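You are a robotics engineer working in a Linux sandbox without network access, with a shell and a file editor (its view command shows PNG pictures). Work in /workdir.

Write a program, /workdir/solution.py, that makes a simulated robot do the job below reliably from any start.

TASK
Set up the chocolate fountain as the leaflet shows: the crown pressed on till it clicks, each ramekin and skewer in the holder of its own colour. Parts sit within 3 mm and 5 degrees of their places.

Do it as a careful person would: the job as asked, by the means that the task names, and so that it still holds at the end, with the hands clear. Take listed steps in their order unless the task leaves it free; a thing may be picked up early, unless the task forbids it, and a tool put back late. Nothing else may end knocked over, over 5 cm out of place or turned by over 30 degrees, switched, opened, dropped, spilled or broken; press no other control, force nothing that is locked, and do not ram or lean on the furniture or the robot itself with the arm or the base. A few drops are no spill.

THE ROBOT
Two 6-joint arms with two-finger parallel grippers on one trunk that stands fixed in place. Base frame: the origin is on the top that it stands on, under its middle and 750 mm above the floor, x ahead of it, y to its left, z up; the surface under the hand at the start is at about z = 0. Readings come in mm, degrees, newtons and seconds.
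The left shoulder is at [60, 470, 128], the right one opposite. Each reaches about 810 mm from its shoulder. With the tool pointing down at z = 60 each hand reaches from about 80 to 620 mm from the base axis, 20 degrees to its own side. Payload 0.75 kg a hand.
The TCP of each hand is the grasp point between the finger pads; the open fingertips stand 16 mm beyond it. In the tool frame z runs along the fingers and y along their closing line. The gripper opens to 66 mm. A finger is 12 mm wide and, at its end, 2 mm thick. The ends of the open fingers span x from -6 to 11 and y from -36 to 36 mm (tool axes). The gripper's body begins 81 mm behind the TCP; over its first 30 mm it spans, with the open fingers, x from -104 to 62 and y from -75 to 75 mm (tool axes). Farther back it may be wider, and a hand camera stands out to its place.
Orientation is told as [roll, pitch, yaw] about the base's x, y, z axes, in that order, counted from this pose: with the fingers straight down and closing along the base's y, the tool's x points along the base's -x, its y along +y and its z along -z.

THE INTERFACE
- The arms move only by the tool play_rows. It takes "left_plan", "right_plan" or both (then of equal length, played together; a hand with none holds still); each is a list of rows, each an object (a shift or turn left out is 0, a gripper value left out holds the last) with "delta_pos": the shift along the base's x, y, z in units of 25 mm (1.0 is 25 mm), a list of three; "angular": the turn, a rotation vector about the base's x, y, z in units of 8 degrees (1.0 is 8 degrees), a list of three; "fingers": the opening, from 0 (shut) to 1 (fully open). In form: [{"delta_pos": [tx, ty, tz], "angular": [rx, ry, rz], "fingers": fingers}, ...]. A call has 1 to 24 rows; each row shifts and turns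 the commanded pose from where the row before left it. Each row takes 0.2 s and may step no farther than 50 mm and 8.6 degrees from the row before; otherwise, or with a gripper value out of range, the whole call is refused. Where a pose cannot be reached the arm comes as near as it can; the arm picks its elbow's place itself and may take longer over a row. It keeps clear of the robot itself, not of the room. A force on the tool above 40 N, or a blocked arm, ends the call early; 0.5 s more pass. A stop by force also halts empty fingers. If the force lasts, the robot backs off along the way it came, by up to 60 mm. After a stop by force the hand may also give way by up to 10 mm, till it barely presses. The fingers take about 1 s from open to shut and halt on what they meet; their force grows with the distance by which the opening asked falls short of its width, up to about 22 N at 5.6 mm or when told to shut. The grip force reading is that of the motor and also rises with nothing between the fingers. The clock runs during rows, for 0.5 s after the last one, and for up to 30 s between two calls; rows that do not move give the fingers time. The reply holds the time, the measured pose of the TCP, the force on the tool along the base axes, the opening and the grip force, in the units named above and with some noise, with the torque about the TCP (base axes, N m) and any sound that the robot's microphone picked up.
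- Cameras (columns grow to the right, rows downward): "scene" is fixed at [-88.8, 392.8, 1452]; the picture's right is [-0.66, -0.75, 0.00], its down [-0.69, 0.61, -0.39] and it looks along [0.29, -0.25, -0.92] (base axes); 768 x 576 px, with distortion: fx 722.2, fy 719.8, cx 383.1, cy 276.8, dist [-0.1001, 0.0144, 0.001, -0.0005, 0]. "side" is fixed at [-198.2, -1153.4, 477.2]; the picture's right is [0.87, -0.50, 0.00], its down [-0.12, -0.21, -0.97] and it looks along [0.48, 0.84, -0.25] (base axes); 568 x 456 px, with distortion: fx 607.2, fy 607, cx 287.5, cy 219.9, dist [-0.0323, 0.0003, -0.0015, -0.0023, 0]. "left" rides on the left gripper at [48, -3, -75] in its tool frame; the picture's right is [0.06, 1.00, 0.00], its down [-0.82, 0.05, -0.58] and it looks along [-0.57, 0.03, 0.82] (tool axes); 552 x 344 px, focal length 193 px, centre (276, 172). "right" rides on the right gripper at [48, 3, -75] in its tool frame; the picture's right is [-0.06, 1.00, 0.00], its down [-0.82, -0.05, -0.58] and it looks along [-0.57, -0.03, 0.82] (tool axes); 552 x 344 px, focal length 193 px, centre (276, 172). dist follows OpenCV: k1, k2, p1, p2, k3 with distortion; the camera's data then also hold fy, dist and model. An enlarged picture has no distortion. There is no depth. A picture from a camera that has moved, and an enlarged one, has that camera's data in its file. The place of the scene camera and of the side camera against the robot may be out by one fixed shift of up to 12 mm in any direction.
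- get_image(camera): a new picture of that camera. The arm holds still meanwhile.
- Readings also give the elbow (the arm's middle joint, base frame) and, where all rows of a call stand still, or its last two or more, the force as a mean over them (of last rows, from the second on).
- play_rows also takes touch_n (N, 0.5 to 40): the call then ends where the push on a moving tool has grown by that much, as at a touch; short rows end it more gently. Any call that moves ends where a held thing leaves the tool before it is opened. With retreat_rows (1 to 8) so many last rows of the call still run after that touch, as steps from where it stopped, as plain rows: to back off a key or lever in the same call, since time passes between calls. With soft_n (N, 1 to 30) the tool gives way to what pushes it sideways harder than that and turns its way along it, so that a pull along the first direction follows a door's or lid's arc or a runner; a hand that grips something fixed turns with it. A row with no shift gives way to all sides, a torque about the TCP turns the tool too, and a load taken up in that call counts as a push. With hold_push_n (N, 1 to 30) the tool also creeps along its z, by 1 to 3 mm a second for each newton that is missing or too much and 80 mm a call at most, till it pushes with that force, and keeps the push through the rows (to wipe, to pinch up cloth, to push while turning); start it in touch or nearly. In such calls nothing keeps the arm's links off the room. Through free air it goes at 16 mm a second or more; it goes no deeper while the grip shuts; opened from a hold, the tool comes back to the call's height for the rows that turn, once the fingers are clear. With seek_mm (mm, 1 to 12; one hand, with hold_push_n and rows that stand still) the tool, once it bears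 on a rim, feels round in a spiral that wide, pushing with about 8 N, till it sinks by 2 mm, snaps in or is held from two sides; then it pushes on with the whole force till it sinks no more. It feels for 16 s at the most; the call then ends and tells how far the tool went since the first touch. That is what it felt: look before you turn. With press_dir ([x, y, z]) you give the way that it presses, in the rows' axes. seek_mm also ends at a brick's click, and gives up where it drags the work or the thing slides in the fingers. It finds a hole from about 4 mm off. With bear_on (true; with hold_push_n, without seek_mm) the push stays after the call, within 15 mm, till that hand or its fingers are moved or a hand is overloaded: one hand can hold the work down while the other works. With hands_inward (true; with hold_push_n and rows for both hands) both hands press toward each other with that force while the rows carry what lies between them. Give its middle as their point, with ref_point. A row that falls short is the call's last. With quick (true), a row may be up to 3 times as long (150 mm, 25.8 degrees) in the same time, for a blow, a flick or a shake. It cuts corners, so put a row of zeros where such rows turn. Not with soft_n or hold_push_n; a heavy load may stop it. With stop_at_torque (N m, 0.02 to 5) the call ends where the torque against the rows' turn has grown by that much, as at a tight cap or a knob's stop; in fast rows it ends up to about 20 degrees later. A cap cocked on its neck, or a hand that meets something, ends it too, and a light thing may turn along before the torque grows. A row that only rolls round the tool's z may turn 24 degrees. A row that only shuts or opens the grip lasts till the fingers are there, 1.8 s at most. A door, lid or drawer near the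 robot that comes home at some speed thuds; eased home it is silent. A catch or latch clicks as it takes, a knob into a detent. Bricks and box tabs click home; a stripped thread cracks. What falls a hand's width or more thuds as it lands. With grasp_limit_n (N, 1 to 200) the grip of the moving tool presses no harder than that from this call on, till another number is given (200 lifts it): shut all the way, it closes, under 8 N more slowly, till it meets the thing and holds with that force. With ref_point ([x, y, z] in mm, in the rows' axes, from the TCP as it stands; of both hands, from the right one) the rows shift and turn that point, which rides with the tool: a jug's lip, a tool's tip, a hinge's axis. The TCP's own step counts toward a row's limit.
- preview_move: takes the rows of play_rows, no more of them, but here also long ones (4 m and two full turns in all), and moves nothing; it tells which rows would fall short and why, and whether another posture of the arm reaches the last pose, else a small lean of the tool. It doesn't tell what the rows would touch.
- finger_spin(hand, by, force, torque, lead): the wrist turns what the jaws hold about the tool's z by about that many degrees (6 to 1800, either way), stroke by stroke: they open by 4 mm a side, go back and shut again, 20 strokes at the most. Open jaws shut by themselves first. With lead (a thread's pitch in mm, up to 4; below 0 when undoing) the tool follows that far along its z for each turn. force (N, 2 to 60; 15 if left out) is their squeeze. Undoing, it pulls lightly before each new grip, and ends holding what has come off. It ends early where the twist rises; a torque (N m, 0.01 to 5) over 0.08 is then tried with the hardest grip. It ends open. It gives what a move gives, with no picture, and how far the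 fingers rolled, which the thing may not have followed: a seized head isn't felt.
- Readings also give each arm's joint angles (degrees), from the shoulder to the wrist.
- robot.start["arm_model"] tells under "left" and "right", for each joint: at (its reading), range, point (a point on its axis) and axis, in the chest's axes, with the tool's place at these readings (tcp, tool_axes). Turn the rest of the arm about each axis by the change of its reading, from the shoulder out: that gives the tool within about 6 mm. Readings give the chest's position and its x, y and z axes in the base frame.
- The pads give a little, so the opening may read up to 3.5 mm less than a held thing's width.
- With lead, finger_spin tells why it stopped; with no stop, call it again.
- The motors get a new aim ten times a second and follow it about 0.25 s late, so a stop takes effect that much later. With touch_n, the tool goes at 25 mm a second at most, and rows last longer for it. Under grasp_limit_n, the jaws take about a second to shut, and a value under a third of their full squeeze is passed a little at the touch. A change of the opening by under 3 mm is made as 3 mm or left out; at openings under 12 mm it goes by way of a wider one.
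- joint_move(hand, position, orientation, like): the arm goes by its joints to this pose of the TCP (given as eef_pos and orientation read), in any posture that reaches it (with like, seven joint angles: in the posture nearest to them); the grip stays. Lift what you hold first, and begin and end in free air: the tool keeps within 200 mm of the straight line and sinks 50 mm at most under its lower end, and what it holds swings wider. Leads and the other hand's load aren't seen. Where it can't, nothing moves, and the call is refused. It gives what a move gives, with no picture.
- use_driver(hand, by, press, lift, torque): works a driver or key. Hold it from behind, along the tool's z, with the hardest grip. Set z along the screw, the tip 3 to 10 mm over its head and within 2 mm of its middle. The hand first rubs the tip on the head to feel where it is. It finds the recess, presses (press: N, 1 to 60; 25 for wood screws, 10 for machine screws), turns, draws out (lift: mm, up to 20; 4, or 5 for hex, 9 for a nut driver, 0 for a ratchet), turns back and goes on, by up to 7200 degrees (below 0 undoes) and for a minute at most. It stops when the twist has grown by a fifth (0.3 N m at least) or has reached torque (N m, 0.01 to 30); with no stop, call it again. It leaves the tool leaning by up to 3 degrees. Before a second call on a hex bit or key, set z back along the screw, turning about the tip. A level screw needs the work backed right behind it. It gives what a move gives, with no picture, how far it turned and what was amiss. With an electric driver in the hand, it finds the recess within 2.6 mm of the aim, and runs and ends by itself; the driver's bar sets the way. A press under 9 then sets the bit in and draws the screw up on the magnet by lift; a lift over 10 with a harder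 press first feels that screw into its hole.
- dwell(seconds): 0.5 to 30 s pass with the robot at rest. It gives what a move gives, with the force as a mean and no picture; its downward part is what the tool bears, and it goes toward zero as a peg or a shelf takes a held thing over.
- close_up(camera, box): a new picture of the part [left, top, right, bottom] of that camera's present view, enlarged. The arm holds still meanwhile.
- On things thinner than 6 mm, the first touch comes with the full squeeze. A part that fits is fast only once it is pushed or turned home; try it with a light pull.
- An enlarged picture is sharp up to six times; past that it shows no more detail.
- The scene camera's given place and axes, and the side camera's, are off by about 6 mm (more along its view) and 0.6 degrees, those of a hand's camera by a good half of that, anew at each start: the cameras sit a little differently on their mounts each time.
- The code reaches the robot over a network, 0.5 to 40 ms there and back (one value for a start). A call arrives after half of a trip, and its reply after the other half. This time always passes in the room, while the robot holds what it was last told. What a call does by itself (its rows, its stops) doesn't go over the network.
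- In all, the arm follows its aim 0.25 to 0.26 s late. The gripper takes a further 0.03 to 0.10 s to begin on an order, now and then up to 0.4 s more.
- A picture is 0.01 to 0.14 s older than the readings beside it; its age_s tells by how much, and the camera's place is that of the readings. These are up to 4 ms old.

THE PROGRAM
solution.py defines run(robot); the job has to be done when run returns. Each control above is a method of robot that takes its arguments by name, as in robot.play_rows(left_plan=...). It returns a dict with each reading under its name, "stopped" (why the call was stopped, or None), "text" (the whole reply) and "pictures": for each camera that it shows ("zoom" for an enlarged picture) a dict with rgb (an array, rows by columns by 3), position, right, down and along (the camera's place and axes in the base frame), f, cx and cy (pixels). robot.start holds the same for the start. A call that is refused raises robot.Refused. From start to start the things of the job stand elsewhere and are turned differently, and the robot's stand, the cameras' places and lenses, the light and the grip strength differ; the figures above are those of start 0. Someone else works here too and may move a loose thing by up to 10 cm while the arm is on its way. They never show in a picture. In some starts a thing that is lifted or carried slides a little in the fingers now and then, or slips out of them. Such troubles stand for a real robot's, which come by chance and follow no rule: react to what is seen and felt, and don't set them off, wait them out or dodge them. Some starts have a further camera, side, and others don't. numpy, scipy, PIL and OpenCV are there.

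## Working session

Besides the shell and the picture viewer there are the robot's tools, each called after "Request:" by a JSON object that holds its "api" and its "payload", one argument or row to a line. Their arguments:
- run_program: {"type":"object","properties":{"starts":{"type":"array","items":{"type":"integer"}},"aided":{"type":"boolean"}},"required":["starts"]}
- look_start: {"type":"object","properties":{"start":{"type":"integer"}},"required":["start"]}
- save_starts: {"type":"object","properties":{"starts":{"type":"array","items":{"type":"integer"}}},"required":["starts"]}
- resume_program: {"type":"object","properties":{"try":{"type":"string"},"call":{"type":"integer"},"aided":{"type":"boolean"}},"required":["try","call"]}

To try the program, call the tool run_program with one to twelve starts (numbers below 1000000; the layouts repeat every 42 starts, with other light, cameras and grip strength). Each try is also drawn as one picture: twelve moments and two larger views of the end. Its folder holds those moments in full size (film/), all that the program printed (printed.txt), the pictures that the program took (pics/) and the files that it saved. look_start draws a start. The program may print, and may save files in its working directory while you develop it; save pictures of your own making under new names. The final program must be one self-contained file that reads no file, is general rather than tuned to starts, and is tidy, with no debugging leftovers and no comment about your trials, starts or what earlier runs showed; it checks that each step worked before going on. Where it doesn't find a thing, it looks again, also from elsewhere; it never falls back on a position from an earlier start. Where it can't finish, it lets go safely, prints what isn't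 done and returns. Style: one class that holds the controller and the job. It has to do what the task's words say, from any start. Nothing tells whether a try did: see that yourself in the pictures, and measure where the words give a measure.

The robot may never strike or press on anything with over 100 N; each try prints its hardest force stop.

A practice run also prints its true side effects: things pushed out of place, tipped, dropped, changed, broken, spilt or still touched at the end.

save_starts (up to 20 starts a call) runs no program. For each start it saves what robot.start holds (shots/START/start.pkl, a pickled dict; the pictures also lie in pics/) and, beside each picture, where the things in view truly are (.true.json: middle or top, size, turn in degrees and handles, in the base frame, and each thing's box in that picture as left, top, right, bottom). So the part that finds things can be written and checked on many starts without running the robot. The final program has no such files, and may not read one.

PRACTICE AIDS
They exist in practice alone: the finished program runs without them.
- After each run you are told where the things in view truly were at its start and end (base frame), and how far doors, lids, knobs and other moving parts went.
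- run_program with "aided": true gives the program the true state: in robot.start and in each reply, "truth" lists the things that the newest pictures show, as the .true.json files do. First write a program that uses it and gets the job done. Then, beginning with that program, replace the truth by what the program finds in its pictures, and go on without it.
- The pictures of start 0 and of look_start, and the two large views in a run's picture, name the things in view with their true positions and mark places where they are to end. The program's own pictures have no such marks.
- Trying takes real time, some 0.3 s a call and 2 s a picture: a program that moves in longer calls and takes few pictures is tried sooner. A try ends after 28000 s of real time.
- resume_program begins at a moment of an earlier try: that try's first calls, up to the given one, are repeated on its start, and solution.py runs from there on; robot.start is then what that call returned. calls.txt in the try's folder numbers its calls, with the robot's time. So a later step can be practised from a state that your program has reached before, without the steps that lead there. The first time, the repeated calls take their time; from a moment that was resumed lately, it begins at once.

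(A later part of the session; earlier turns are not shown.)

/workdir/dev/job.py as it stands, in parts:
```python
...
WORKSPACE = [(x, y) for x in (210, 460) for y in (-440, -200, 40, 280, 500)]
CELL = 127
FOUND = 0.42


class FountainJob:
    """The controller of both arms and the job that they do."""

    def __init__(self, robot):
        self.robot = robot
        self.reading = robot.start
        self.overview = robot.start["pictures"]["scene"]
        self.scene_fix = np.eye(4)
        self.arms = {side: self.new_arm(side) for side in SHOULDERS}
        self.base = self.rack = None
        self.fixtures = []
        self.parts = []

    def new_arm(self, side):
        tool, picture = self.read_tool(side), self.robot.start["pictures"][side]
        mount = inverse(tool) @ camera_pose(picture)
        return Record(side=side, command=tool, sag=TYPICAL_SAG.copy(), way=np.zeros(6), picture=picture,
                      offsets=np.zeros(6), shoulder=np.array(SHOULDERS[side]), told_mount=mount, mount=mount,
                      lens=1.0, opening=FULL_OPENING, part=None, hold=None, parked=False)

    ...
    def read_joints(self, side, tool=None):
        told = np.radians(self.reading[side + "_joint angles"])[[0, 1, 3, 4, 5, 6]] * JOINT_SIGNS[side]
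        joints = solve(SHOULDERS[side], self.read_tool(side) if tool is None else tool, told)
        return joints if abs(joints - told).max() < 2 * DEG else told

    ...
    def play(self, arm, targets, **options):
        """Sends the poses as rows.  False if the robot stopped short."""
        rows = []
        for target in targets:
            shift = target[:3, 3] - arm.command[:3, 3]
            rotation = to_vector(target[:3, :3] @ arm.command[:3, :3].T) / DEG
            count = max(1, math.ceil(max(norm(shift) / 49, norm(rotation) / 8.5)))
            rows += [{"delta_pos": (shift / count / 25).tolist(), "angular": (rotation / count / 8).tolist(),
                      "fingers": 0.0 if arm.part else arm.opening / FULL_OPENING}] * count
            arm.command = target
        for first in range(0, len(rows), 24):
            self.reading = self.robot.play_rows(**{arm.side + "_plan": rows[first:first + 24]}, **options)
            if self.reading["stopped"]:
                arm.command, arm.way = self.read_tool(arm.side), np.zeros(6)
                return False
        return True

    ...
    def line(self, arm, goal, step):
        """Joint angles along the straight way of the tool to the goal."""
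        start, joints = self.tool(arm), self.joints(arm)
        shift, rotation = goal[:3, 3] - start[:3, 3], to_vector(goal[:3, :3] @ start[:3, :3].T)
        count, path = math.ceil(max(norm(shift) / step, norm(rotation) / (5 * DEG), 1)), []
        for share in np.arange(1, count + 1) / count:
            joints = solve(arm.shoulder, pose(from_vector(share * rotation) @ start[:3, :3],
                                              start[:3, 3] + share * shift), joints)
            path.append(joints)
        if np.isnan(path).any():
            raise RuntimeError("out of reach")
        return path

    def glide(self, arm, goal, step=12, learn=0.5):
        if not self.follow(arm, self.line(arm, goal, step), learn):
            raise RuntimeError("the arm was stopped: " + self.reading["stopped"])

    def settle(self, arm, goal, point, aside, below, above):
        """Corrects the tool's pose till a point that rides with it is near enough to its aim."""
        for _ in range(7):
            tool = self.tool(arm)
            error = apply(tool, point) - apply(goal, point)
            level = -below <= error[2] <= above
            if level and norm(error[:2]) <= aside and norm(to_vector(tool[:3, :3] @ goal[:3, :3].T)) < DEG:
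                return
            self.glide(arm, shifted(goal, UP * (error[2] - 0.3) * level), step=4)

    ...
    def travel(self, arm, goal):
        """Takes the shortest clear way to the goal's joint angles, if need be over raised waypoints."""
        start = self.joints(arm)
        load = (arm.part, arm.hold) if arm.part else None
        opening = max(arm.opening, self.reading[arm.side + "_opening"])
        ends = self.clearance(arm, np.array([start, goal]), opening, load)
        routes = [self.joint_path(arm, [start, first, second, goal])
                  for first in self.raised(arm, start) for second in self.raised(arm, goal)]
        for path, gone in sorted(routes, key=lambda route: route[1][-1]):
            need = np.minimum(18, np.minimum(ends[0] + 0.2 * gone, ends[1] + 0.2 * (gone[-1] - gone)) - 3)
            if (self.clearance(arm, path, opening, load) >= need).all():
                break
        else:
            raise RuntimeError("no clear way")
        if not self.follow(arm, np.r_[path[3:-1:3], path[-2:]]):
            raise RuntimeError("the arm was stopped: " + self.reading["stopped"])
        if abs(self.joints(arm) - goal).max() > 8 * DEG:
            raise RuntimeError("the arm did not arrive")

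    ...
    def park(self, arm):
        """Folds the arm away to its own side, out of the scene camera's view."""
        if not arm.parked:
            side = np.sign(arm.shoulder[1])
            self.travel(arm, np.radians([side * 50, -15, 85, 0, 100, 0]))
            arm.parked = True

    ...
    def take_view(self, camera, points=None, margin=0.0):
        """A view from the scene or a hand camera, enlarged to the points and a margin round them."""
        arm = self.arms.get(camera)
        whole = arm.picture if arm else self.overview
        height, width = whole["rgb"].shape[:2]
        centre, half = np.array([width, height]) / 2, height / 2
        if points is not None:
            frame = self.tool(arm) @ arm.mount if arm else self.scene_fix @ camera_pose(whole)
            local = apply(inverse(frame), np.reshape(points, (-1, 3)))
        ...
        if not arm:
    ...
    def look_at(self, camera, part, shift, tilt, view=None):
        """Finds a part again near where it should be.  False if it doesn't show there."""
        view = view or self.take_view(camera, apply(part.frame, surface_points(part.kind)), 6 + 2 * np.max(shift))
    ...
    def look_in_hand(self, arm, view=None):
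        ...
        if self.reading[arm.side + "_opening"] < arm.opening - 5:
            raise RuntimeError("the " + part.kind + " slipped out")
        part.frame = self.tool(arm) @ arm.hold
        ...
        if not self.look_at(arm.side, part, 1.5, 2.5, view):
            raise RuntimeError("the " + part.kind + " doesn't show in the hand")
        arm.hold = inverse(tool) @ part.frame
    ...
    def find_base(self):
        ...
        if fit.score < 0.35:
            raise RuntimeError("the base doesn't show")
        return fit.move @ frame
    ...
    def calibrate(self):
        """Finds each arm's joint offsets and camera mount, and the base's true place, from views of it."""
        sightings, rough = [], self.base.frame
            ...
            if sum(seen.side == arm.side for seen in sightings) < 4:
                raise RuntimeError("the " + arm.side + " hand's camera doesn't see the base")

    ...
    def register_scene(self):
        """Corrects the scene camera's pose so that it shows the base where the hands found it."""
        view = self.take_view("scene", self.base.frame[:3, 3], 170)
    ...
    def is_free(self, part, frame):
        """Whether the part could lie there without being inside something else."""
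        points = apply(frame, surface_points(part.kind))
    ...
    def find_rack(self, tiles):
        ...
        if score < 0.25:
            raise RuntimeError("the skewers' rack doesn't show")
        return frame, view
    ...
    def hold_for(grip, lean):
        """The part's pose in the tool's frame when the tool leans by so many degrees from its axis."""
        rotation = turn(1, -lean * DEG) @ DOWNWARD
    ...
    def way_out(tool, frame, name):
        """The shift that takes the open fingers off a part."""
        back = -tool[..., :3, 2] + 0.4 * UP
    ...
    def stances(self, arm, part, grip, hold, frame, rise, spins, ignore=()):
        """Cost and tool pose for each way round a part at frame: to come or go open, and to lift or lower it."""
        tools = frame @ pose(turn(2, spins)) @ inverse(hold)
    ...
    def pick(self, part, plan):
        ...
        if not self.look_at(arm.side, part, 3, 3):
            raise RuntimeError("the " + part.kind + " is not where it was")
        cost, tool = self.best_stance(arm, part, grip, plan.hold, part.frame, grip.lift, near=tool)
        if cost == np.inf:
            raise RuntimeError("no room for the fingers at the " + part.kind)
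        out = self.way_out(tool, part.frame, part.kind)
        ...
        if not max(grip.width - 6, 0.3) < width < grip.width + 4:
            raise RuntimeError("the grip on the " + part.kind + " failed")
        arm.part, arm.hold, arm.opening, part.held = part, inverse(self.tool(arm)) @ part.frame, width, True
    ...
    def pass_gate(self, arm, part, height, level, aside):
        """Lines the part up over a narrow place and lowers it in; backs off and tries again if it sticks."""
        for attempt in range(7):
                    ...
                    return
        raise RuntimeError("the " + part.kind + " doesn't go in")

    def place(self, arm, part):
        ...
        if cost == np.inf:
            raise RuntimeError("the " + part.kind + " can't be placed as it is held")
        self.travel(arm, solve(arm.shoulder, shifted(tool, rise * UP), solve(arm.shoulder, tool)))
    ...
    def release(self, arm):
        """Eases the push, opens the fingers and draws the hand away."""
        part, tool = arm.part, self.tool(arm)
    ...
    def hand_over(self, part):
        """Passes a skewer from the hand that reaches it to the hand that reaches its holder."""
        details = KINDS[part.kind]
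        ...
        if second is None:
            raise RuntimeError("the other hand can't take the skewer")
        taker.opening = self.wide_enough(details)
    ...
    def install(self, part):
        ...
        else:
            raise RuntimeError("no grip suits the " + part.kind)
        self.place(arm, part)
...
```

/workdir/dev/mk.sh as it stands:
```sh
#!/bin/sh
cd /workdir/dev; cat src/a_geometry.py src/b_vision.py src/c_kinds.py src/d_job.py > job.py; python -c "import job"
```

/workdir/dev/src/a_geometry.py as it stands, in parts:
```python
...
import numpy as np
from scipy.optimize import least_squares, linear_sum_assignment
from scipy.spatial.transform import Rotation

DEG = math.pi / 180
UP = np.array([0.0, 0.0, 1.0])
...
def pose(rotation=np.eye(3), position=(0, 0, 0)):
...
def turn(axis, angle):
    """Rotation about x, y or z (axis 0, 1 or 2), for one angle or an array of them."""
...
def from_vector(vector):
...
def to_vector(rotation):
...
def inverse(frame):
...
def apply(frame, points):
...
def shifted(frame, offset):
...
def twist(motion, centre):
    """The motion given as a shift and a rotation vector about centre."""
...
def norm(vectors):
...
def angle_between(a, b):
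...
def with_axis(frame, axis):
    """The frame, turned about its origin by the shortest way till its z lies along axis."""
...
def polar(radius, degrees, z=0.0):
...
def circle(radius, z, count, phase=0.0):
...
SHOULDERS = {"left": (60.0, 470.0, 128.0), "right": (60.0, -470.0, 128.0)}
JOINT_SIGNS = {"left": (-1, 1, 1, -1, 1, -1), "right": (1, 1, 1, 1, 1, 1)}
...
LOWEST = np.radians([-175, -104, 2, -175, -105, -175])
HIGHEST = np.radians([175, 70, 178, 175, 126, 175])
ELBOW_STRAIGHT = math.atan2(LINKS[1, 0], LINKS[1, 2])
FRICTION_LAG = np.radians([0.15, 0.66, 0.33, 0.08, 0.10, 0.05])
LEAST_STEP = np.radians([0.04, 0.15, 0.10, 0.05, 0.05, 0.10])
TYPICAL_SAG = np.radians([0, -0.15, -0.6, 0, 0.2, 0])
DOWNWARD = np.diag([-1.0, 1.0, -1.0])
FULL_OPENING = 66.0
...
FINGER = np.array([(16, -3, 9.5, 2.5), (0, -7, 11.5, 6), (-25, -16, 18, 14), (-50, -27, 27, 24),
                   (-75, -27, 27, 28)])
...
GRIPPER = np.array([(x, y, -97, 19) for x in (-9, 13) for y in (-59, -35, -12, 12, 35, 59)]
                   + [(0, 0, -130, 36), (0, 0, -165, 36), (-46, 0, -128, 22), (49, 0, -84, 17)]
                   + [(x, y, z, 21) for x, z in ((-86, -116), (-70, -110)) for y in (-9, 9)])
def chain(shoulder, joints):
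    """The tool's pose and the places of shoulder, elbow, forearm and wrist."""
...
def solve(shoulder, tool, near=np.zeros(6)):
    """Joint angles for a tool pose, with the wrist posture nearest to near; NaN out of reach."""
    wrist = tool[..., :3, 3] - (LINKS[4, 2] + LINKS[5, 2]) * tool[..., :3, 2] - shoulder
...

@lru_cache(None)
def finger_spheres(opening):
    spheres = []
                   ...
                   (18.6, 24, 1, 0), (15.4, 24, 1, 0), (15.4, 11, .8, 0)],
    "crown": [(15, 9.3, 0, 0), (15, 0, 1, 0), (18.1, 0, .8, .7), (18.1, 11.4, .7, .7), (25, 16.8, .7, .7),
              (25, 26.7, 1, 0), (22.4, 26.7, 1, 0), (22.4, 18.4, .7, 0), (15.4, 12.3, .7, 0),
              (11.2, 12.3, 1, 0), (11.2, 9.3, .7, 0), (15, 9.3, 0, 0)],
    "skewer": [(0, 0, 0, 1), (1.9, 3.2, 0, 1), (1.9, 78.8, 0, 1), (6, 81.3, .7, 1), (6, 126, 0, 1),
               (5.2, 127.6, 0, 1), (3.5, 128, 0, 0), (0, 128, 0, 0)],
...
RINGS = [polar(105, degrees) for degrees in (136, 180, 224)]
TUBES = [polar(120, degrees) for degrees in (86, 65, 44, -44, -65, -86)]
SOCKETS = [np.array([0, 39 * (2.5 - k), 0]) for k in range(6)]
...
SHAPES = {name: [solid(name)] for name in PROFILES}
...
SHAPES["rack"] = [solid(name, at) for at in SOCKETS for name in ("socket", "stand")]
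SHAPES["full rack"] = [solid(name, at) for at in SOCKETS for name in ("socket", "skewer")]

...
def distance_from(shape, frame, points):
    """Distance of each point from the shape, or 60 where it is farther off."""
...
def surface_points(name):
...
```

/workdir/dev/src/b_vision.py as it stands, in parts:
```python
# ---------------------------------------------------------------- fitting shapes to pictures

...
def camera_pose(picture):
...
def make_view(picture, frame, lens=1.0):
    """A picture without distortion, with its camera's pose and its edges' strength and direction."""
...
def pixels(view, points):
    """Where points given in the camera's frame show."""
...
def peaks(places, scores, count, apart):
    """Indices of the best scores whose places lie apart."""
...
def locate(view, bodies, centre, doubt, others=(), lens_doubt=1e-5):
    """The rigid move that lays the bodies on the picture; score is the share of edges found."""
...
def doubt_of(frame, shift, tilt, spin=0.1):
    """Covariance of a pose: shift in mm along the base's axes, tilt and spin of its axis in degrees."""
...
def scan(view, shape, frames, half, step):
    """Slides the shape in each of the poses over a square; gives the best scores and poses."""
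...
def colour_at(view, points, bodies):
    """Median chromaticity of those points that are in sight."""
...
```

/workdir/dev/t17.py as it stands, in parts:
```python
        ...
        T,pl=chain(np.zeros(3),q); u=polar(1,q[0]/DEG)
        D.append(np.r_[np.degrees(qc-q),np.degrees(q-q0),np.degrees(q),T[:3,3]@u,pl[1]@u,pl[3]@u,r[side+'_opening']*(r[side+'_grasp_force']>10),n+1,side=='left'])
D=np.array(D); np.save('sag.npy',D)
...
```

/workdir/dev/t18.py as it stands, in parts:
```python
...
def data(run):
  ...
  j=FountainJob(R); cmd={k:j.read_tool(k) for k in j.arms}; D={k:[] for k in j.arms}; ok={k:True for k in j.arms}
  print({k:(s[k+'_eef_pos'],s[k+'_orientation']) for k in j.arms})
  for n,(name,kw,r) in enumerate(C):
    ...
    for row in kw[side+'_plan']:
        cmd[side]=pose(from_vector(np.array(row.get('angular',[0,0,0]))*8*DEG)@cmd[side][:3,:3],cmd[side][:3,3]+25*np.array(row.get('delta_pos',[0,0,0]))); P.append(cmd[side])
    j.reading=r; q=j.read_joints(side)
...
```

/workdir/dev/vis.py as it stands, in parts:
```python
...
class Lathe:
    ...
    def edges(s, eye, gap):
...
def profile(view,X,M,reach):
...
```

View /workdir/dev/m.png

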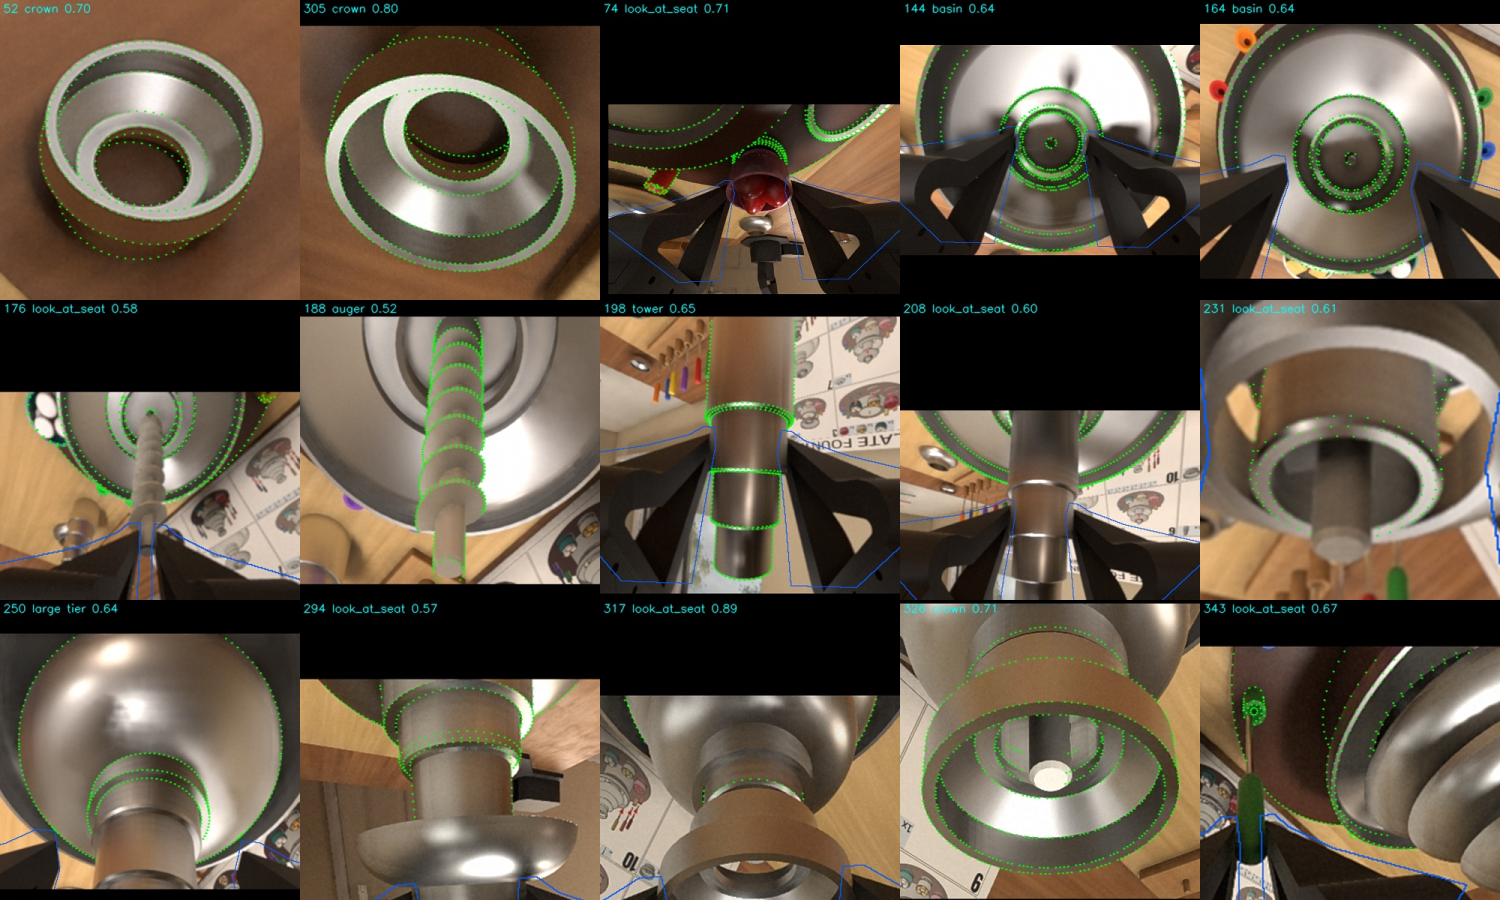

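```bash
cd /workdir/dev && cp -r src src_v1 && python - <<'E'
import re
p='src/a_geometry.py'; s=open(p).read()
s=s.replace("""from scipy.optimize import least_squares, linear_sum_assignment
""","""from scipy.optimize import least_squares, linear_sum_assignment
from scipy.sparse.csgraph import dijkstra
""")
s=s.replace("""FRICTION_LAG = np.radians([0.15, 0.66, 0.33, 0.08, 0.10, 0.05])
""","")
s=s.replace("""TYPICAL_SAG = np.radians([0, -0.15, -0.6, 0, 0.2, 0])
""","")
s=s.replace("""@lru_cache(None)
def finger_spheres""",'''def lag(joints, way):
    """By how much each joint trails its command, from the arm's weight and the way it last turned."""
    _, (_, elbow, _, wrist) = chain(np.zeros(3), joints)
    outreach = (elbow + wrist) @ polar(1, joints[0] / DEG) / 600
    sag = np.array([0, -0.25 - 0.85 * outreach, -0.55, 0, -0.05, 0])
    friction = np.array([0.12, 0.24 + 0.48 * abs(outreach), 0.38, 0.12, 0.18, 0.12])
    return (sag + friction * way) * DEG


def span(first, second):
    """A length for the way between two postures."""
    ends = [chain(np.zeros(3), joints)[0][..., :3, 3] for joints in (first, second)]
    return np.maximum(norm(ends[1] - ends[0]), 250 * abs(second - first).max(-1))


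def strain(joints):
    """How awkward a posture is; infinite where the arm can't take it."""
    bend, wrist = joints[..., 2] - ELBOW_STRAIGHT, abs(joints[..., 4])
    margin = np.minimum(joints - LOWEST, HIGHEST - joints).min(-1)
    cost = (np.maximum(0, 45 - bend / DEG) / 22) ** 2 + (np.maximum(0, 30 - wrist / DEG) / 12) ** 2
    cost = cost + (joints[..., 3] / 1.3) ** 2 + (joints[..., 5] / 2.5) ** 2 + np.maximum(0, 15 - margin / DEG) / 10
    return np.where((margin > 5 * DEG) & (bend > 15 * DEG) & (wrist > 8 * DEG), cost, np.inf)


@lru_cache(None)
def finger_spheres''')
a=s.index('    "crown": [('); b=s.index('    "skewer": [(')
s=s[:a]+'''    "crown": [(15.2, 9.4, 0, 0), (15.2, 0, 1, 0), (18.3, 0, .8, .7), (18.3, 11.5, .7, .7), (25.3, 17, .7, .7),
              (25.3, 27, 1, 0), (22.7, 27, 1, 0), (22.7, 18.6, .7, 0), (15.6, 12.4, .7, 0),
              (11.3, 12.4, 1, 0), (11.3, 9.4, .7, 0), (15.2, 9.4, 0, 0)],
'''+s[b:]
open(p,'w').write(s)
E
cat > src/c_kinds.py <<'E'
# ---------------------------------------------------------------- the job

def kind(width, low, depth, lean, lift, rests=(), seat=None, gates=()):
    """How a kind of part is held, found and fitted.

    width: across the place where it is gripped; low: height on it of the fingers' lowest corner;
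    depth: how far the fingertips reach past its axis; lean: the tool's best angle to that axis;
    lift: how far it is raised to come free; rests: tilts in which it may lie about;
    seat: height of its foot over the base's;
    gates: for each narrow place on the way down, the height over the seat at which it is met,
    the height on the part that meets it, and how nearly it has to be hit.
    """
    return Record(width=width, low=low, depth=depth, lean=lean, lift=lift, rests=rests, seat=seat, gates=gates,
                  rise=gates[0][0] + 22 if gates else 0)


KINDS = {
    "ramekin": kind(54, 16, 13, 15, 30, (0, 22, 69, 90), 12, [(6, 0, 1.0)]),
    "basin": kind(58, 6, 7, 10, 30, (0, 8), 66, [(18, 0, 0.8), (6, 0, 0.9)]),
    "auger": kind(9, 126, 10, 20, 35, (0, 90), 70, [(14, 0, 0.8)]),
    "tower": kind(42, 59, 13, 45, 30, (0, 87), 70, [(142, 0, 2.0), (124, 0, 0.9), (12, 0, 0.9)]),
    "large tier": kind(49.2, 20.3, 5, 20, 30, (0, 12), 109.2, [(87, 16, 2.5), (52, 16, 1.5), (27, 16, 0.6)]),
    "medium tier": kind(43.2, 17.3, 5, 20, 30, (0, 13), 140, [(59, 13, 2.5), (47, 13, 1.5), (24, 13, 0.6)]),
    "small tier": kind(37.2, 15.3, 5, 20, 30, (0, 15), 167, [(34, 11, 2.5), (22, 11, 0.6)]),
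    "crown": kind(50.6, 14, 8, 20, 30, (0, 25, 68, 90), 191, [(21, 0, 2.5), (9, 0, 0.6)]),
    "skewer": kind(12, 108, 13, 15, 42, (0, 88), 12, [(30, 0, 1.2)]),
}
BY_THE_NECK = kind(12, 82, 9, 75, 42)
ORDER = tuple(KINDS)
ON_THE_TOWER = ORDER[4:8]
# Holders on the base: their places, and radius and height of a circle that shows their colour.
HOLDERS = {"ramekin": (RINGS, 25.8, 18.1), "skewer": (TUBES, 6.6, 42.1)}
BOARD_TOP = 12.0
BOARD = (np.array([-277.0, -143.0]), np.array([33.0, 702.0]))
WORKSPACE = [np.array([x, y, BOARD_TOP]) for x in (210, 460) for y in (-440, -200, 40, 280, 500)]
CELL = 127
FOUND = 0.42


E
cat > src/d_job.py <<'E'
class FountainJob:
    """The controller of both arms and the job that they do."""

    def __init__(self, robot):
        self.robot = robot
        self.troubles = (RuntimeError, ValueError, robot.Refused)
        self.reading = robot.start
        self.overview = robot.start["pictures"]["scene"]
        self.scene_fix = np.eye(4)
        self.arms = {side: self.new_arm(side) for side in SHOULDERS}
        self.base = self.rack = None
        self.fixtures, self.parts, self.sightings = [], [], []
        self.holder_colours = {}
        self.clicked = False

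    def new_arm(self, side):
        joints, picture = self.read_joints(side), self.robot.start["pictures"][side]
        mount = inverse(self.read_tool(side)) @ camera_pose(picture)
        sunk = np.array([0, 0.7, 0.7, 0, 0, 0])
        return Record(side=side, command=chain(SHOULDERS[side], joints + lag(joints, sunk))[0], way=sunk,
                      bias=np.zeros(6), offsets=np.zeros(6), shoulder=np.array(SHOULDERS[side]),
                      home=np.array(SHOULDERS[side]), picture=picture, told_mount=mount, mount=mount, lens=1.0,
                      opening=FULL_OPENING, part=None, grip=None, hold=None, parked=False)

    # ------------------------------------------------------------ moving

    def read_tool(self, side):
        rotation = Rotation.from_euler("xyz", self.reading[side + "_orientation"], degrees=True).as_matrix()
        return pose(rotation @ DOWNWARD, self.reading[side + "_eef_pos"])

    def read_joints(self, side, tool=None):
        told = np.radians(self.reading[side + "_joint angles"])[[0, 1, 3, 4, 5, 6]] * JOINT_SIGNS[side]
        joints = solve(SHOULDERS[side], self.read_tool(side) if tool is None else tool, told)
        return joints if abs(joints - told).max() < 2 * DEG else told

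    def joints(self, arm):
        return self.read_joints(arm.side) + arm.offsets

    def tool(self, arm):
        return chain(arm.shoulder, self.joints(arm))[0]

    def play(self, arm, targets):
        """Sends the poses as rows.  False if the robot stopped short."""
        rows = []
        for target in targets:
            shift = target[:3, 3] - arm.command[:3, 3]
            rotation = to_vector(target[:3, :3] @ arm.command[:3, :3].T) / DEG
            count = max(1, math.ceil(max(norm(shift) / 49, norm(rotation) / 8.5)))
            rows += [{"delta_pos": (shift / count / 25).tolist(), "angular": (rotation / count / 8).tolist(),
                      "fingers": 0.0 if arm.part else arm.opening / FULL_OPENING}] * count
            arm.command = target
        for first in range(0, len(rows), 24):
            self.reading = self.robot.play_rows(**{arm.side + "_plan": rows[first:first + 24]})
            if arm.part and arm.part.kind == "crown":
                self.clicked |= any(sound in str(self.reading.get("heard")) for sound in ("snap", "click"))
            if self.reading["stopped"]:
                arm.command, arm.way = self.read_tool(arm.side), np.zeros(6)
                return False
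        return True

    def follow(self, arm, path, learn=0.5):
        """Moves through the joint angles, leading each joint by its lag, and learns from what is left."""
        passed, moved, commands = self.joints(arm), np.zeros(6, bool), []
        arm.way, arm.parked = 0.6 * arm.way, False
        for joints in path:
            moving = abs(joints - passed) > LEAST_STEP
            arm.way = np.where(moving, np.sign(joints - passed), arm.way)
            passed, moved = np.where(moving, joints, passed), moved | moving
            commands.append(passed - arm.offsets + arm.bias + lag(passed, arm.way))
        through = self.play(arm, chain(SHOULDERS[arm.side], np.array(commands + commands[-1:]))[0])
        if through:
            arm.bias = np.clip(arm.bias + learn * moved * (passed - self.joints(arm)), -2 * DEG, 2 * DEG)
        return through

    def line(self, arm, goal, step):
        """Joint angles along the straight way of the tool to the goal."""
        start, joints = self.tool(arm), self.joints(arm)
        shift, rotation = goal[:3, 3] - start[:3, 3], to_vector(goal[:3, :3] @ start[:3, :3].T)
        count, path = math.ceil(max(norm(shift) / step, norm(rotation) / (5 * DEG), 1)), []
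        for share in np.arange(1, count + 1) / count:
            joints = solve(arm.shoulder, pose(from_vector(share * rotation) @ start[:3, :3],
                                              start[:3, 3] + share * shift), joints)
            path.append(joints)
        if np.isnan(path).any():
            raise RuntimeError("out of reach")
        return path

    def glide(self, arm, goal, step=12, learn=0.5):
        if not self.follow(arm, self.line(arm, goal, step), learn):
            raise RuntimeError("the arm was stopped: " + self.reading["stopped"])

    def settle(self, arm, goal, point, aside, below, above):
        """Corrects the tool's pose till a point that rides with it is near enough to its aim."""
        for _ in range(6):
            tool = self.tool(arm)
            error = apply(tool, point) - apply(goal, point)
            level = -below <= error[2] <= above
            if level and norm(error[:2]) <= aside and norm(to_vector(tool[:3, :3] @ goal[:3, :3].T)) < DEG:
                return
            self.glide(arm, shifted(goal, UP * (error[2] - 0.3) * level), step=4)

    def set_fingers(self, arm, opening):
        """Opens or shuts the fingers and tells how far apart they end."""
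        self.reading = self.robot.play_rows(**{arm.side + "_plan": [{"fingers": opening / FULL_OPENING}]})
        return self.reading[arm.side + "_opening"]

    # ------------------------------------------------------------ keeping clear

    def spheres(self, arm, joints, opening, load=None):
        """Centres and radii of spheres that cover the hand, its load (a part and its hold) and the arm."""
        tool, (shoulder, elbow, _, wrist) = chain(arm.shoulder, joints)
        hand = [finger_spheres(round(opening)), GRIPPER]
        if load:
            points = apply(load[1], surface_points(load[0].kind))
            hand.append(np.c_[points, np.zeros(len(points))])
        hand = np.concatenate(hand)
        links = [wrist + share * (elbow - wrist) for share in np.linspace(0, 1, 7)]
        links += [elbow + share * (shoulder - elbow) for share in (0.2, 0.4, 0.6)]
        return (np.concatenate([apply(tool, hand[:, :3]), np.stack(links, -2)], -2),
                np.r_[hand[:, 3], np.full(len(links), 40)])

    def floor(self, points, margin=0):
        """Height of the board or the table under the points."""
        local = apply(inverse(self.rack), points)[..., :2]
        return BOARD_TOP * ((local > BOARD[0] - margin) & (local < BOARD[1] + margin)).all(-1)

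    def room_gap(self, points):
        """Distance from the mast, table, leaflet and wall; before the survey, from all that may stand about."""
        gap = np.minimum(norm(points[:, :2]) - 45, 60)
        if self.rack is None:
            over_base = 140 - norm(points[:, :2] - self.base.frame[:2, 3]) if self.base else -np.inf
            return np.minimum(gap, np.maximum(points[:, 2] - 175, np.minimum(over_base, points[:, 2] - 90)))
        x, y, z = apply(inverse(self.rack), points).T
        leaflet = np.maximum.reduce([(30 - x + 0.25 * z) * 0.97, z - 330, abs(y - 277) - 260])
        crockery = np.maximum(points[:, 1] + 560, points[:, 2] - 70)
        return np.minimum.reduce([gap, leaflet, crockery, 190 - x, points[:, 2] - self.floor(points, 8) + 4])

    def clearance(self, arm, joints, opening, load=None, ignore=(), close=()):
        """For each set of joint angles, the least gap to anything.  Near the close parts less will do."""
        centres, radii = self.spheres(arm, joints, opening, load)
        points = centres.reshape(-1, 3)
        gap = self.room_gap(points)
        for thing in self.fixtures + self.parts:
            if thing.frame is not None and not among(thing, ignore) and not (load and thing is load[0]):
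                slack = 6 * among(thing, close)
                gap = np.minimum(gap, distance_from(SHAPES[thing.kind], thing.frame, points) + slack)
        other = self.other(arm)
        if not other.parked and not among(other, ignore):
            for centre, radius in zip(*self.spheres(other, self.joints(other), other.opening)):
                gap = np.minimum(gap, norm(points - centre) - radius)
        gap, hand = gap.reshape(centres.shape[:-1]) - radii, centres[..., :-3, :]
        pedestal = np.maximum(norm(hand[..., :2] - arm.shoulder[:2]) - 55, hand[..., 2] - 170) - radii[:-3]
        return np.minimum(gap.min(-1), pedestal.min(-1))

    def other(self, arm):
        return next(other for other in self.arms.values() if other is not arm)

    def waypoints(self, arm, start, goal):
        """Postures to pass through: raised above both ends, and scattered between them."""
        rng, found = np.random.default_rng(0), []
        for joints in (start, goal):
            tool, inward = chain(arm.shoulder, joints)[0], -polar(1, joints[0] / DEG)
            offsets = [up * UP + back * inward for up, back in
                       ((40, 0), (30, 60), (100, 0), (100, 90), (170, 40), (170, 160), (260, 120), (260, 260))]
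            offsets += [30 * UP - back * tool[:3, 2] for back in (40, 100)]
            found.append(solve(arm.shoulder, shifted(tool, np.array(offsets)), joints))
        found.append(start + rng.random((90, 1)) * (goal - start)
                     + rng.normal((0, -15, -10, 0, 0, 0), (20, 20, 25, 15, 20, 15), (90, 6)) * DEG)
        found = np.concatenate(found)
        bent = found[:, 2] > ELBOW_STRAIGHT + 15 * DEG
        return found[bent & ((found > LOWEST + 4 * DEG) & (found < HIGHEST - 4 * DEG)).all(1)]

    def route(self, arm, start, goal):
        """Joint angles along the shortest clear way over the waypoints."""
        load = (arm.part, arm.hold) if arm.part else None
        opening = max(arm.opening, self.reading[arm.side + "_opening"])
        ends = self.clearance(arm, np.array([start, goal]), opening, load)

        def is_clear(path):
            need = np.minimum(ends[0] + 0.15 * span(start, path), ends[1] + 0.15 * span(goal, path)) - 3
            return self.clearance(arm, path, opening, load) >= np.minimum(need, 18)

        stops = self.waypoints(arm, start, goal)
        stops = np.concatenate([[start, goal], stops[is_clear(stops)]])
        lengths, legs = span(stops[:, None], stops) + 30, {}
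        for _ in range(600):
            total, before = dijkstra(lengths, indices=1, return_predecessors=True)
            if total[0] == np.inf:
                break
            way = [0]
            while way[-1] != 1:
                way.append(before[way[-1]])
            for a, b in zip(way, way[1:]):
                if (a, b) not in legs:
                    leg = np.linspace(stops[a], stops[b], math.ceil(lengths[a, b] / 11) + 1)[1:]
                    if not is_clear(leg).all():
                        lengths[a, b] = lengths[b, a] = np.inf
                        break
                    legs[a, b] = leg[::-3][::-1]
            else:
                return np.concatenate([legs[pair] for pair in zip(way, way[1:])])
        raise RuntimeError("no clear way")

    def travel(self, arm, goal):
        """Takes the arm through free air to the goal's joint angles."""
        arm.shoulder = arm.home
        for _ in range(2):
            path = self.route(arm, self.joints(arm), goal)
            if len(path) > 1:
                path = np.insert(path, -1, (path[-2] + 2 * goal) / 3, 0)
            if not self.follow(arm, path):
                raise RuntimeError("the arm was stopped: " + self.reading["stopped"])
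            if abs(self.joints(arm) - goal).max() < 8 * DEG:
                return
        raise RuntimeError("the arm did not arrive")

    def approach(self, arm, tool, offset):
        """Travels to a pose that lies off the tool's final one, in the posture of that."""
        self.travel(arm, solve(arm.shoulder, shifted(tool, offset), solve(arm.shoulder, tool)))

    def park(self, arm):
        """Folds the arm away to its own side, out of the scene camera's view."""
        if not arm.parked:
            self.travel(arm, np.radians([np.sign(arm.shoulder[1]) * 50, -15, 85, 0, 100, 0]))
            arm.parked = True

    # ------------------------------------------------------------ looking

    def take_view(self, camera, points, margin):
        """A view from the scene or a hand camera, enlarged to the points and a margin round them."""
        arm = self.arms.get(camera)
        whole = arm.picture if arm else self.overview
        size = np.array(whole["rgb"].shape[1::-1])
        frame = self.tool(arm) @ arm.mount if arm else self.scene_fix @ camera_pose(whole)
        local = apply(inverse(frame), np.reshape(points, (-1, 3)))
        depth = np.maximum(local[:, 2:], 30)
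        flat = local[:, :2] / depth
        if whole.get("dist") is not None:
            flat = flat * (1 + whole["dist"][0] * (flat ** 2).sum(1, keepdims=True))
        low, high = (np.clip((whole["cx"], whole["cy"]) + whole["f"] * corner, 0, size)
                     for corner in ((flat - margin / depth).min(0), (flat + margin / depth).max(0)))
        reach = np.clip(((high - low) / size).max(), 1 / 6, 1) * size / 2
        centre = np.clip((low + high) / 2, reach, size - reach)
        box = np.clip(np.r_[centre - reach, centre + reach], 0, np.r_[size, size])
        picture = self.robot.close_up(camera=camera, box=box.tolist())["pictures"]["zoom"]
        if arm:
            told = self.read_joints(camera, camera_pose(picture) @ inverse(arm.told_mount))
            view = make_view(picture, chain(arm.shoulder, told + arm.offsets)[0] @ arm.mount, arm.lens)
            view.told = told
            self.mask_fingers(arm, view)
        else:
            view = make_view(picture, self.scene_fix @ camera_pose(picture))
            self.mask_arms(view)
        view.camera = camera
        return view

    def mask_fingers(self, arm, view):
        inner = self.reading[arm.side + "_opening"] / 2
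        for side in (-1, 1):
            sections = [pixels(view, apply(inverse(arm.mount), [
                (x, side * y, z + 1) for x in (low - 1, high + 1) for y in (inner - 0.3, inner + thick + 3)]))
                for z, low, high, thick in FINGER[:-1]]
            for pair in zip(sections, sections[1:]):
                cv2.fillConvexPoly(view.mask, cv2.convexHull(np.concatenate(pair).astype(np.int32)), 1)

    def mask_arms(self, view):
        for arm in self.arms.values():
            centres, radii = self.spheres(arm, self.joints(arm), arm.opening)
            local = apply(inverse(view.frame), centres)
            for (x, y), radius in zip(pixels(view, local), (radii + 8) * view.focal / local[:, 2]):
                cv2.circle(view.mask, (int(x), int(y)), int(radius), 1, -1)

    def others(self, things):
        return bodies(other for other in self.fixtures + self.parts
                      if other.frame is not None and not among(other, things))

    def fit_part(self, view, part, frame, shift, tilt):
        """Fits a part that lies within about shift mm and tilt degrees of frame; the fit holds its pose."""
        fits, threaded = [], part.kind == "auger"
        for spin in np.arange(6 if threaded else 1) * np.pi / 3:
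            guess = frame @ pose(turn(2, spin))
            fits.append(locate(view, [(SHAPES[part.kind], guess)], middle(part.kind, guess),
                               doubt_of(guess, shift, tilt, 25 if threaded else 0.1), self.others([part])))
            fits[-1].frame = fits[-1].move @ guess
        return max(fits, key=lambda fit: fit.merit)

    def look_at(self, camera, part, shift, tilt, view=None):
        """Finds a part again near where it should be.  False if it doesn't show there."""
        view = view or self.take_view(camera, outline(part), 10 + 3 * shift)
        fit = self.fit_part(view, part, part.frame, shift, tilt)
        if fit.score < FOUND + 0.15:
            wider = self.fit_part(view, part, part.frame, 2.5 * shift, 3 * tilt)
            fit = wider if wider.score > fit.score + 0.05 else fit
        if fit.score >= FOUND:
            part.frame = fit.frame
        return fit.score >= FOUND

    def look_in_hand(self, arm, view=None):
        """Measures how the part really sits between the fingers, in which it may have slid or swung."""
        part = arm.part
        if self.reading[arm.side + "_opening"] < arm.opening - 6:
            raise RuntimeError("the " + part.kind + " slipped out")
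        part.frame = self.tool(arm) @ arm.hold
        view = view or self.take_view(arm.side, outline(part), 20)
        tool = view.frame @ inverse(arm.mount)
        part.frame = tool @ arm.hold
        if not self.look_at(arm.side, part, 1.5, 2.5, view):
            swung = [tool @ twist(np.r_[0, 0, 0, 0, swing * DEG, 0], np.array([3, 0, 8])) @ arm.hold
                     for swing in range(-60, 61, 15)]
            fit = max((self.fit_part(view, part, frame, 5, 6) for frame in swung), key=lambda fit: fit.score)
            if fit.score < FOUND:
                raise RuntimeError("the " + part.kind + " doesn't show in the hand")
            part.frame = fit.frame
        arm.hold = inverse(tool) @ part.frame

    def lookout(self, arm, target, aside=0, lean=0, roll=0, beyond=0, nearest=320):
        """Joint angles from which the hand camera looks at the target or beyond it, or None."""
        bearing = math.atan2(*(target - arm.shoulder)[1::-1]) / DEG + aside
        rotation = turn(2, bearing * DEG) @ turn(1, -lean * DEG) @ DOWNWARD @ turn(2, roll * DEG)
        camera, distances = pose(rotation) @ arm.mount, np.arange(nearest, nearest + 130, 15)[:, None]
        tools = pose(rotation, target + polar(beyond, bearing) - camera[:3, 3] - distances * camera[:3, 2])
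        return next((joints for joints in solve(arm.shoulder, tools)
                     if strain(joints) < 6 and self.clearance(arm, joints, FULL_OPENING) > 19), None)

    def looks(self, places, margin):
        """Lists of places with a view of each: first from the scene camera, then from a hand above them."""
        square = np.array([(x, y, z) for x in (-CELL, CELL) for y in (-CELL, CELL) for z in (0, 60)])
        for arm in self.arms.values():
            self.park(arm)
        yield [(place, self.take_view("scene", place + square, margin)) for place in places]
        for arm in self.arms.values():
            for place in places:
                joints = self.lookout(arm, place, lean=-15) if place[1] * np.sign(arm.shoulder[1]) > -150 else None
                if joints is not None:
                    self.travel(arm, joints)
                    yield [(place, self.take_view(arm.side, place + square, margin))]
            self.park(arm)

    # ------------------------------------------------------------ calibrating

    def find_base(self):
        for tiles in self.looks([np.array([350, y, BOARD_TOP]) for y in (-110, 130)], 130):
            rough = [(score, frame, view) for place, view in tiles for score, frame in scan(
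                view, SHAPES["base"], pose(turn(2, np.arange(0, 360, 8) * DEG), place), CELL, 6)]
            rough.sort(key=lambda found: -found[0])
            if rough:
                view = self.take_view(rough[0][2].camera, rough[0][1][:3, 3], 180)
                fits = [(locate(view, [(SHAPES["base"], frame)], frame[:3, 3], doubt_of(frame, 7, 0.7, 4)), frame)
                        for _, frame, _ in rough[:4]]
                fit, frame = max(fits, key=lambda pair: pair[0].score)
                if fit.score >= FOUND:
                    return fit.move @ frame
        raise RuntimeError("the base doesn't show")

    def calibrate(self):
        """Finds each arm's joint offsets and camera mount, and the base's true place, from views of it."""
        rough = self.base.frame
        for arm in self.arms.values():
            self.park(self.other(arm))
            for stance in LOOKOUTS:
                joints = self.lookout(arm, self.base.frame[:3, 3] + 40 * UP, *stance)
                if joints is None:
                    continue
                self.travel(arm, joints)
                view = self.take_view(arm.side, apply(self.base.frame, circle(140, 20, 12)), 15)
                known = len(self.seen_by(arm)) > 2
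                doubt = np.diag([4 if known else 6] * 3 + [(1 if known else 3) * DEG] * 3) ** 2
                fit = locate(view, bodies([self.base]), view.frame[:3, 3], doubt, lens_doubt=0.01)
                if fit.score >= FOUND:
                    loose = fit.doubt + np.diag([0.4] * 3 + [0.1 * DEG] * 3 + [0.001]) ** 2
                    self.sightings.append(Record(
                        side=arm.side, told=view.told, lens=arm.lens * (1 + fit.motion[6]),
                        camera=inverse(fit.move @ self.base.frame) @ view.frame,
                        weight=inverse(np.linalg.cholesky(loose))))
                    self.adjust(rough)
            if len(self.seen_by(arm)) < 3:
                raise RuntimeError("the " + arm.side + " hand's camera doesn't see the base")

    def seen_by(self, arm):
        return [seen for seen in self.sightings if seen.side == arm.side]

    def adjust(self, rough):
        """Sets the base's place and the arms' errors to what best explains all sightings."""
        spread = np.r_[10, 10, DEG, np.tile(np.r_[np.radians([1, 1.5, 1.5, 2, 2, 3]), [2] * 3, [4] * 3,
                                                  [0.4 * DEG] * 3, 0.008], 2)]

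        def errors(values):
            out, values = [values], values * spread
            self.base.frame = pose(turn(2, math.atan2(rough[1, 0], rough[0, 0]) + values[2]),
                                   np.r_[rough[:2, 3] + values[:2], BOARD_TOP])
            for arm, own in zip(self.arms.values(), values[3:].reshape(2, -1)):
                arm.shoulder = arm.home = SHOULDERS[arm.side] + own[6:9]
                arm.offsets, arm.lens = own[:6], 1 + own[15]
                arm.mount = arm.told_mount @ twist(own[9:15], np.zeros(3))
                mine = self.seen_by(arm)
                if mine:
                    model = chain(arm.shoulder, np.array([seen.told for seen in mine]) + arm.offsets)[0] @ arm.mount
                    real = self.base.frame @ np.array([seen.camera for seen in mine])
                    off = np.c_[model[:, :3, 3] - real[:, :3, 3],
                                to_vector(model[:, :3, :3] @ np.swapaxes(real[:, :3, :3], 1, 2)),
                                [seen.lens - arm.lens for seen in mine]]
                    out += [seen.weight @ row for seen, row in zip(mine, off)]
            return np.concatenate(out)

        errors(least_squares(errors, np.zeros(len(spread)), loss="soft_l1", f_scale=2, max_nfev=12).x)

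    def register_scene(self):
        """Corrects the scene camera's pose so that it shows the base where the hands found it."""
        for arm in self.arms.values():
            self.park(arm)
        centre = self.base.frame[:3, 3]
        view = self.take_view("scene", centre, 170)
        lever = np.eye(6)
        lever[:3, 3:] = np.cross(np.eye(3), centre - view.frame[:3, 3]).T
        fit = locate(view, bodies([self.base]), centre, lever @ np.diag([7.0] * 3 + [0.5 * DEG] * 3) ** 2 @ lever.T)
        if fit.score < FOUND:
            raise RuntimeError("the base is not where the hands saw it")
        self.scene_fix = inverse(fit.move) @ self.scene_fix
        for name, (places, radius, height) in HOLDERS.items():
            self.holder_colours[name] = np.array([
                colour_at(view, apply(fit.move @ self.base.frame, at + circle(radius, height, 40)),
                          [(SHAPES["base"], fit.move @ self.base.frame)]) for at in places])

    # ------------------------------------------------------------ finding the parts

    @staticmethod
    def resting_poses(name, tilt, place):
        """Poses of a part that lies so tilted at a place, facing every way."""
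        item = SHAPES[name][0]
        count = max(1, round(2 * np.pi * math.sin(tilt * DEG) * item.radius / 10))
        rotations = turn(2, np.arange(count) * 2 * np.pi / count) @ turn(1, tilt * DEG)
        height = -(surface_points(name) @ rotations[0, 2]).min()
        return pose(rotations, place - rotations @ item.middle * (1, 1, 0) + height * UP)

    def rested(self, part, frame, view):
        """The pose slid along the line of sight, which tells distance poorly, to where the part bears."""
        ray = middle(part.kind, frame) - view.frame[:3, 3]
        slides = np.arange(-35, 50)[:, None] * ray / norm(ray)
        points = (apply(frame, surface_points(part.kind)) + slides[:, None]).reshape(-1, 3)
        gap = points[:, 2] - self.floor(points, -8)
        for thing in self.fixtures + [other for other in self.parts if other.placed]:
            gap = np.minimum(gap, distance_from(SHAPES[thing.kind], thing.frame, points))
        bears = gap.reshape(len(slides), -1).min(1) < 0.5
        return shifted(frame, slides[bears.argmax()]) if bears.any() and not bears[0] else frame

    def is_free(self, part, frame):
        """Whether the part could lie there without being inside something else."""
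        points, centre = apply(frame, surface_points(part.kind)), middle(part.kind, frame)
        if not 40 < centre[0] < self.rack[0, 3] + 130 or not -600 < centre[1] < 680 or points[:, 2].min() < -12:
            return False
        if self.room_gap(centre[None] + 30 * UP)[0] < 0 or any(norm(centre - spot) < 15 for spot in part.refuted):
            return False
        for thing in self.fixtures + self.parts:
            if thing is not part and thing.frame is not None:
                reach = SHAPES[thing.kind][0].profile[:, 0].max()
                loose = among(thing, self.parts) and not thing.placed and thing.frame[2, 2] > 0.8
                if loose and norm((centre - middle(thing.kind, thing.frame))[:2]) < 0.6 * reach:
                    return False
                if thing.kind != "stand" and (distance_from(SHAPES[thing.kind], thing.frame, points) < 0.5).mean() > 0.2:
                    return False
        return True

    def search(self, part, tiles, tilts, scans):
        """Looks for the part all over the tiles, first upright, then in the other tilts."""
        name, best = part.kind, Record(score=0.0)
        for some in (tilts[:1], tilts):
            found = []
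            for tilt, (k, (place, view)) in itertools.product(some, enumerate(tiles)):
                if (name, tilt, k) not in scans:
                    frames = self.resting_poses(name, tilt, place - 5 * UP * (tilt > 0))
                    scans[name, tilt, k] = [hit + (view,) for hit in scan(view, SHAPES[name], frames, CELL, 5)]
                found += scans[name, tilt, k]
            found.sort(key=lambda hit: -hit[0])
            found = list(itertools.islice((hit for hit in found if self.is_free(part, hit[1])), 80))
            if not found:
                continue
            places = np.array([np.r_[middle(name, frame), 30 * frame[:3, 2]] for _, frame, _ in found])
            fits = [(self.fit_part(found[k][2], part, found[k][1], (4, 4, 6), 6), found[k][2].camera)
                    for k in peaks(places, np.array([hit[0] for hit in found]), 4 * len(some), 12)]
            for rough, camera in sorted(fits, key=lambda pair: -pair[0].score)[:min(len(some), 4)]:
                fit = self.look_closer(camera, part, rough.frame, (2, 2, 5), 5)
                best = fit if fit.score > best.score and self.is_free(part, fit.frame) else best
                if best.score > 0.7:
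                    return self.note(part, best)
        return best.score >= FOUND + 0.05 and self.note(part, best)

    def look_closer(self, camera, part, frame, shift, tilt):
        view = self.take_view(camera, apply(frame, surface_points(part.kind)), 10 + 2 * np.max(shift))
        fit = self.fit_part(view, part, frame, shift, tilt)
        fit.view = view
        return fit

    def note(self, part, fit):
        """Records where a part was found and what colour it has."""
        if part.kind == "ramekin":
            points = apply(fit.frame, circle(25.9, 35.1, 60) if fit.frame[2, 2] > 0.6 else circle(27.1, 24, 60))
            points = points[np.argsort(points[:, 2])[40:]]
        else:
            points = apply(fit.frame, np.r_[circle(5.6, 126.8, 16), circle(3, 128.1, 16), circle(6.1, 105, 16)])
        if part.kind in HOLDERS:
            part.colour = colour_at(fit.view, points, [(SHAPES[part.kind], fit.frame)])
        upright = fit.frame[2, 2] > 0.98 and part.kind in ("auger", "skewer")
        part.frame = fit.frame if upright else self.rested(part, fit.frame, fit.view)
        return True

    def match_colours(self):
        """Gives each loose ramekin and skewer the free holder that is most like it in colour."""
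        for name, colours in self.holder_colours.items():
            parts = [part for part in self.parts if part.kind == name and part.colour is not None]
            free = [k for k in range(len(colours)) if all(part.holder != k for part in parts if part.placed)]
            loose = [part for part in parts if not part.placed]
            if loose:
                for i, k in zip(*linear_sum_assignment([norm(colours[free] - part.colour) ** 2 for part in loose])):
                    loose[i].holder = free[k]

    def find_rack(self, tiles):
        """Finds the row of skewers, and with it the board and the leaflet."""
        yaws = turn(2, np.arange(-6, 7, 3) * DEG)
        found = [hit + (view,) for place, view in tiles
                 for hit in scan(view, SHAPES["full rack"], pose(yaws, place + BOARD_TOP * UP), CELL, 3)]
        if not found:
            return False
        _, rough, view = max(found, key=lambda hit: hit[0])
        view = self.take_view(view.camera, apply(rough, [(0, y, z) for y in (-150, 150) for z in (0, 130)]), 15)
        fits = [(locate(view, [(SHAPES["full rack"], frame)], frame[:3, 3], doubt_of(frame, (3, 3, 1), 0.3, 2)), frame)
                for frame in (rough @ pose(position=(0, 39 * k, 0)) for k in range(-2, 3))]
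        fit, frame = max(fits, key=lambda pair: pair[0].score)
        if fit.score < 0.25:
            return False
        rack = fit.move @ frame
        self.rack = pose(turn(2, math.atan2(rack[1, 0], rack[0, 0])), rack[:3, 3] * (1, 1, 0))
        self.fixtures.append(Record(kind="rack", frame=rack))
        for socket in SOCKETS:
            part = self.add_part("skewer")
            fit = self.fit_part(view, part, rack @ pose(position=socket), 0.7, 2)
            fit.view = view
            if fit.score >= FOUND:
                self.note(part, fit)
        return True

    def add_part(self, name):
        self.parts.append(Record(kind=name, frame=None, last_seen=None, refuted=[], colour=None, holder=None,
                                 spot=None, placed=False, tries=0))
        return self.parts[-1]

    def survey(self):
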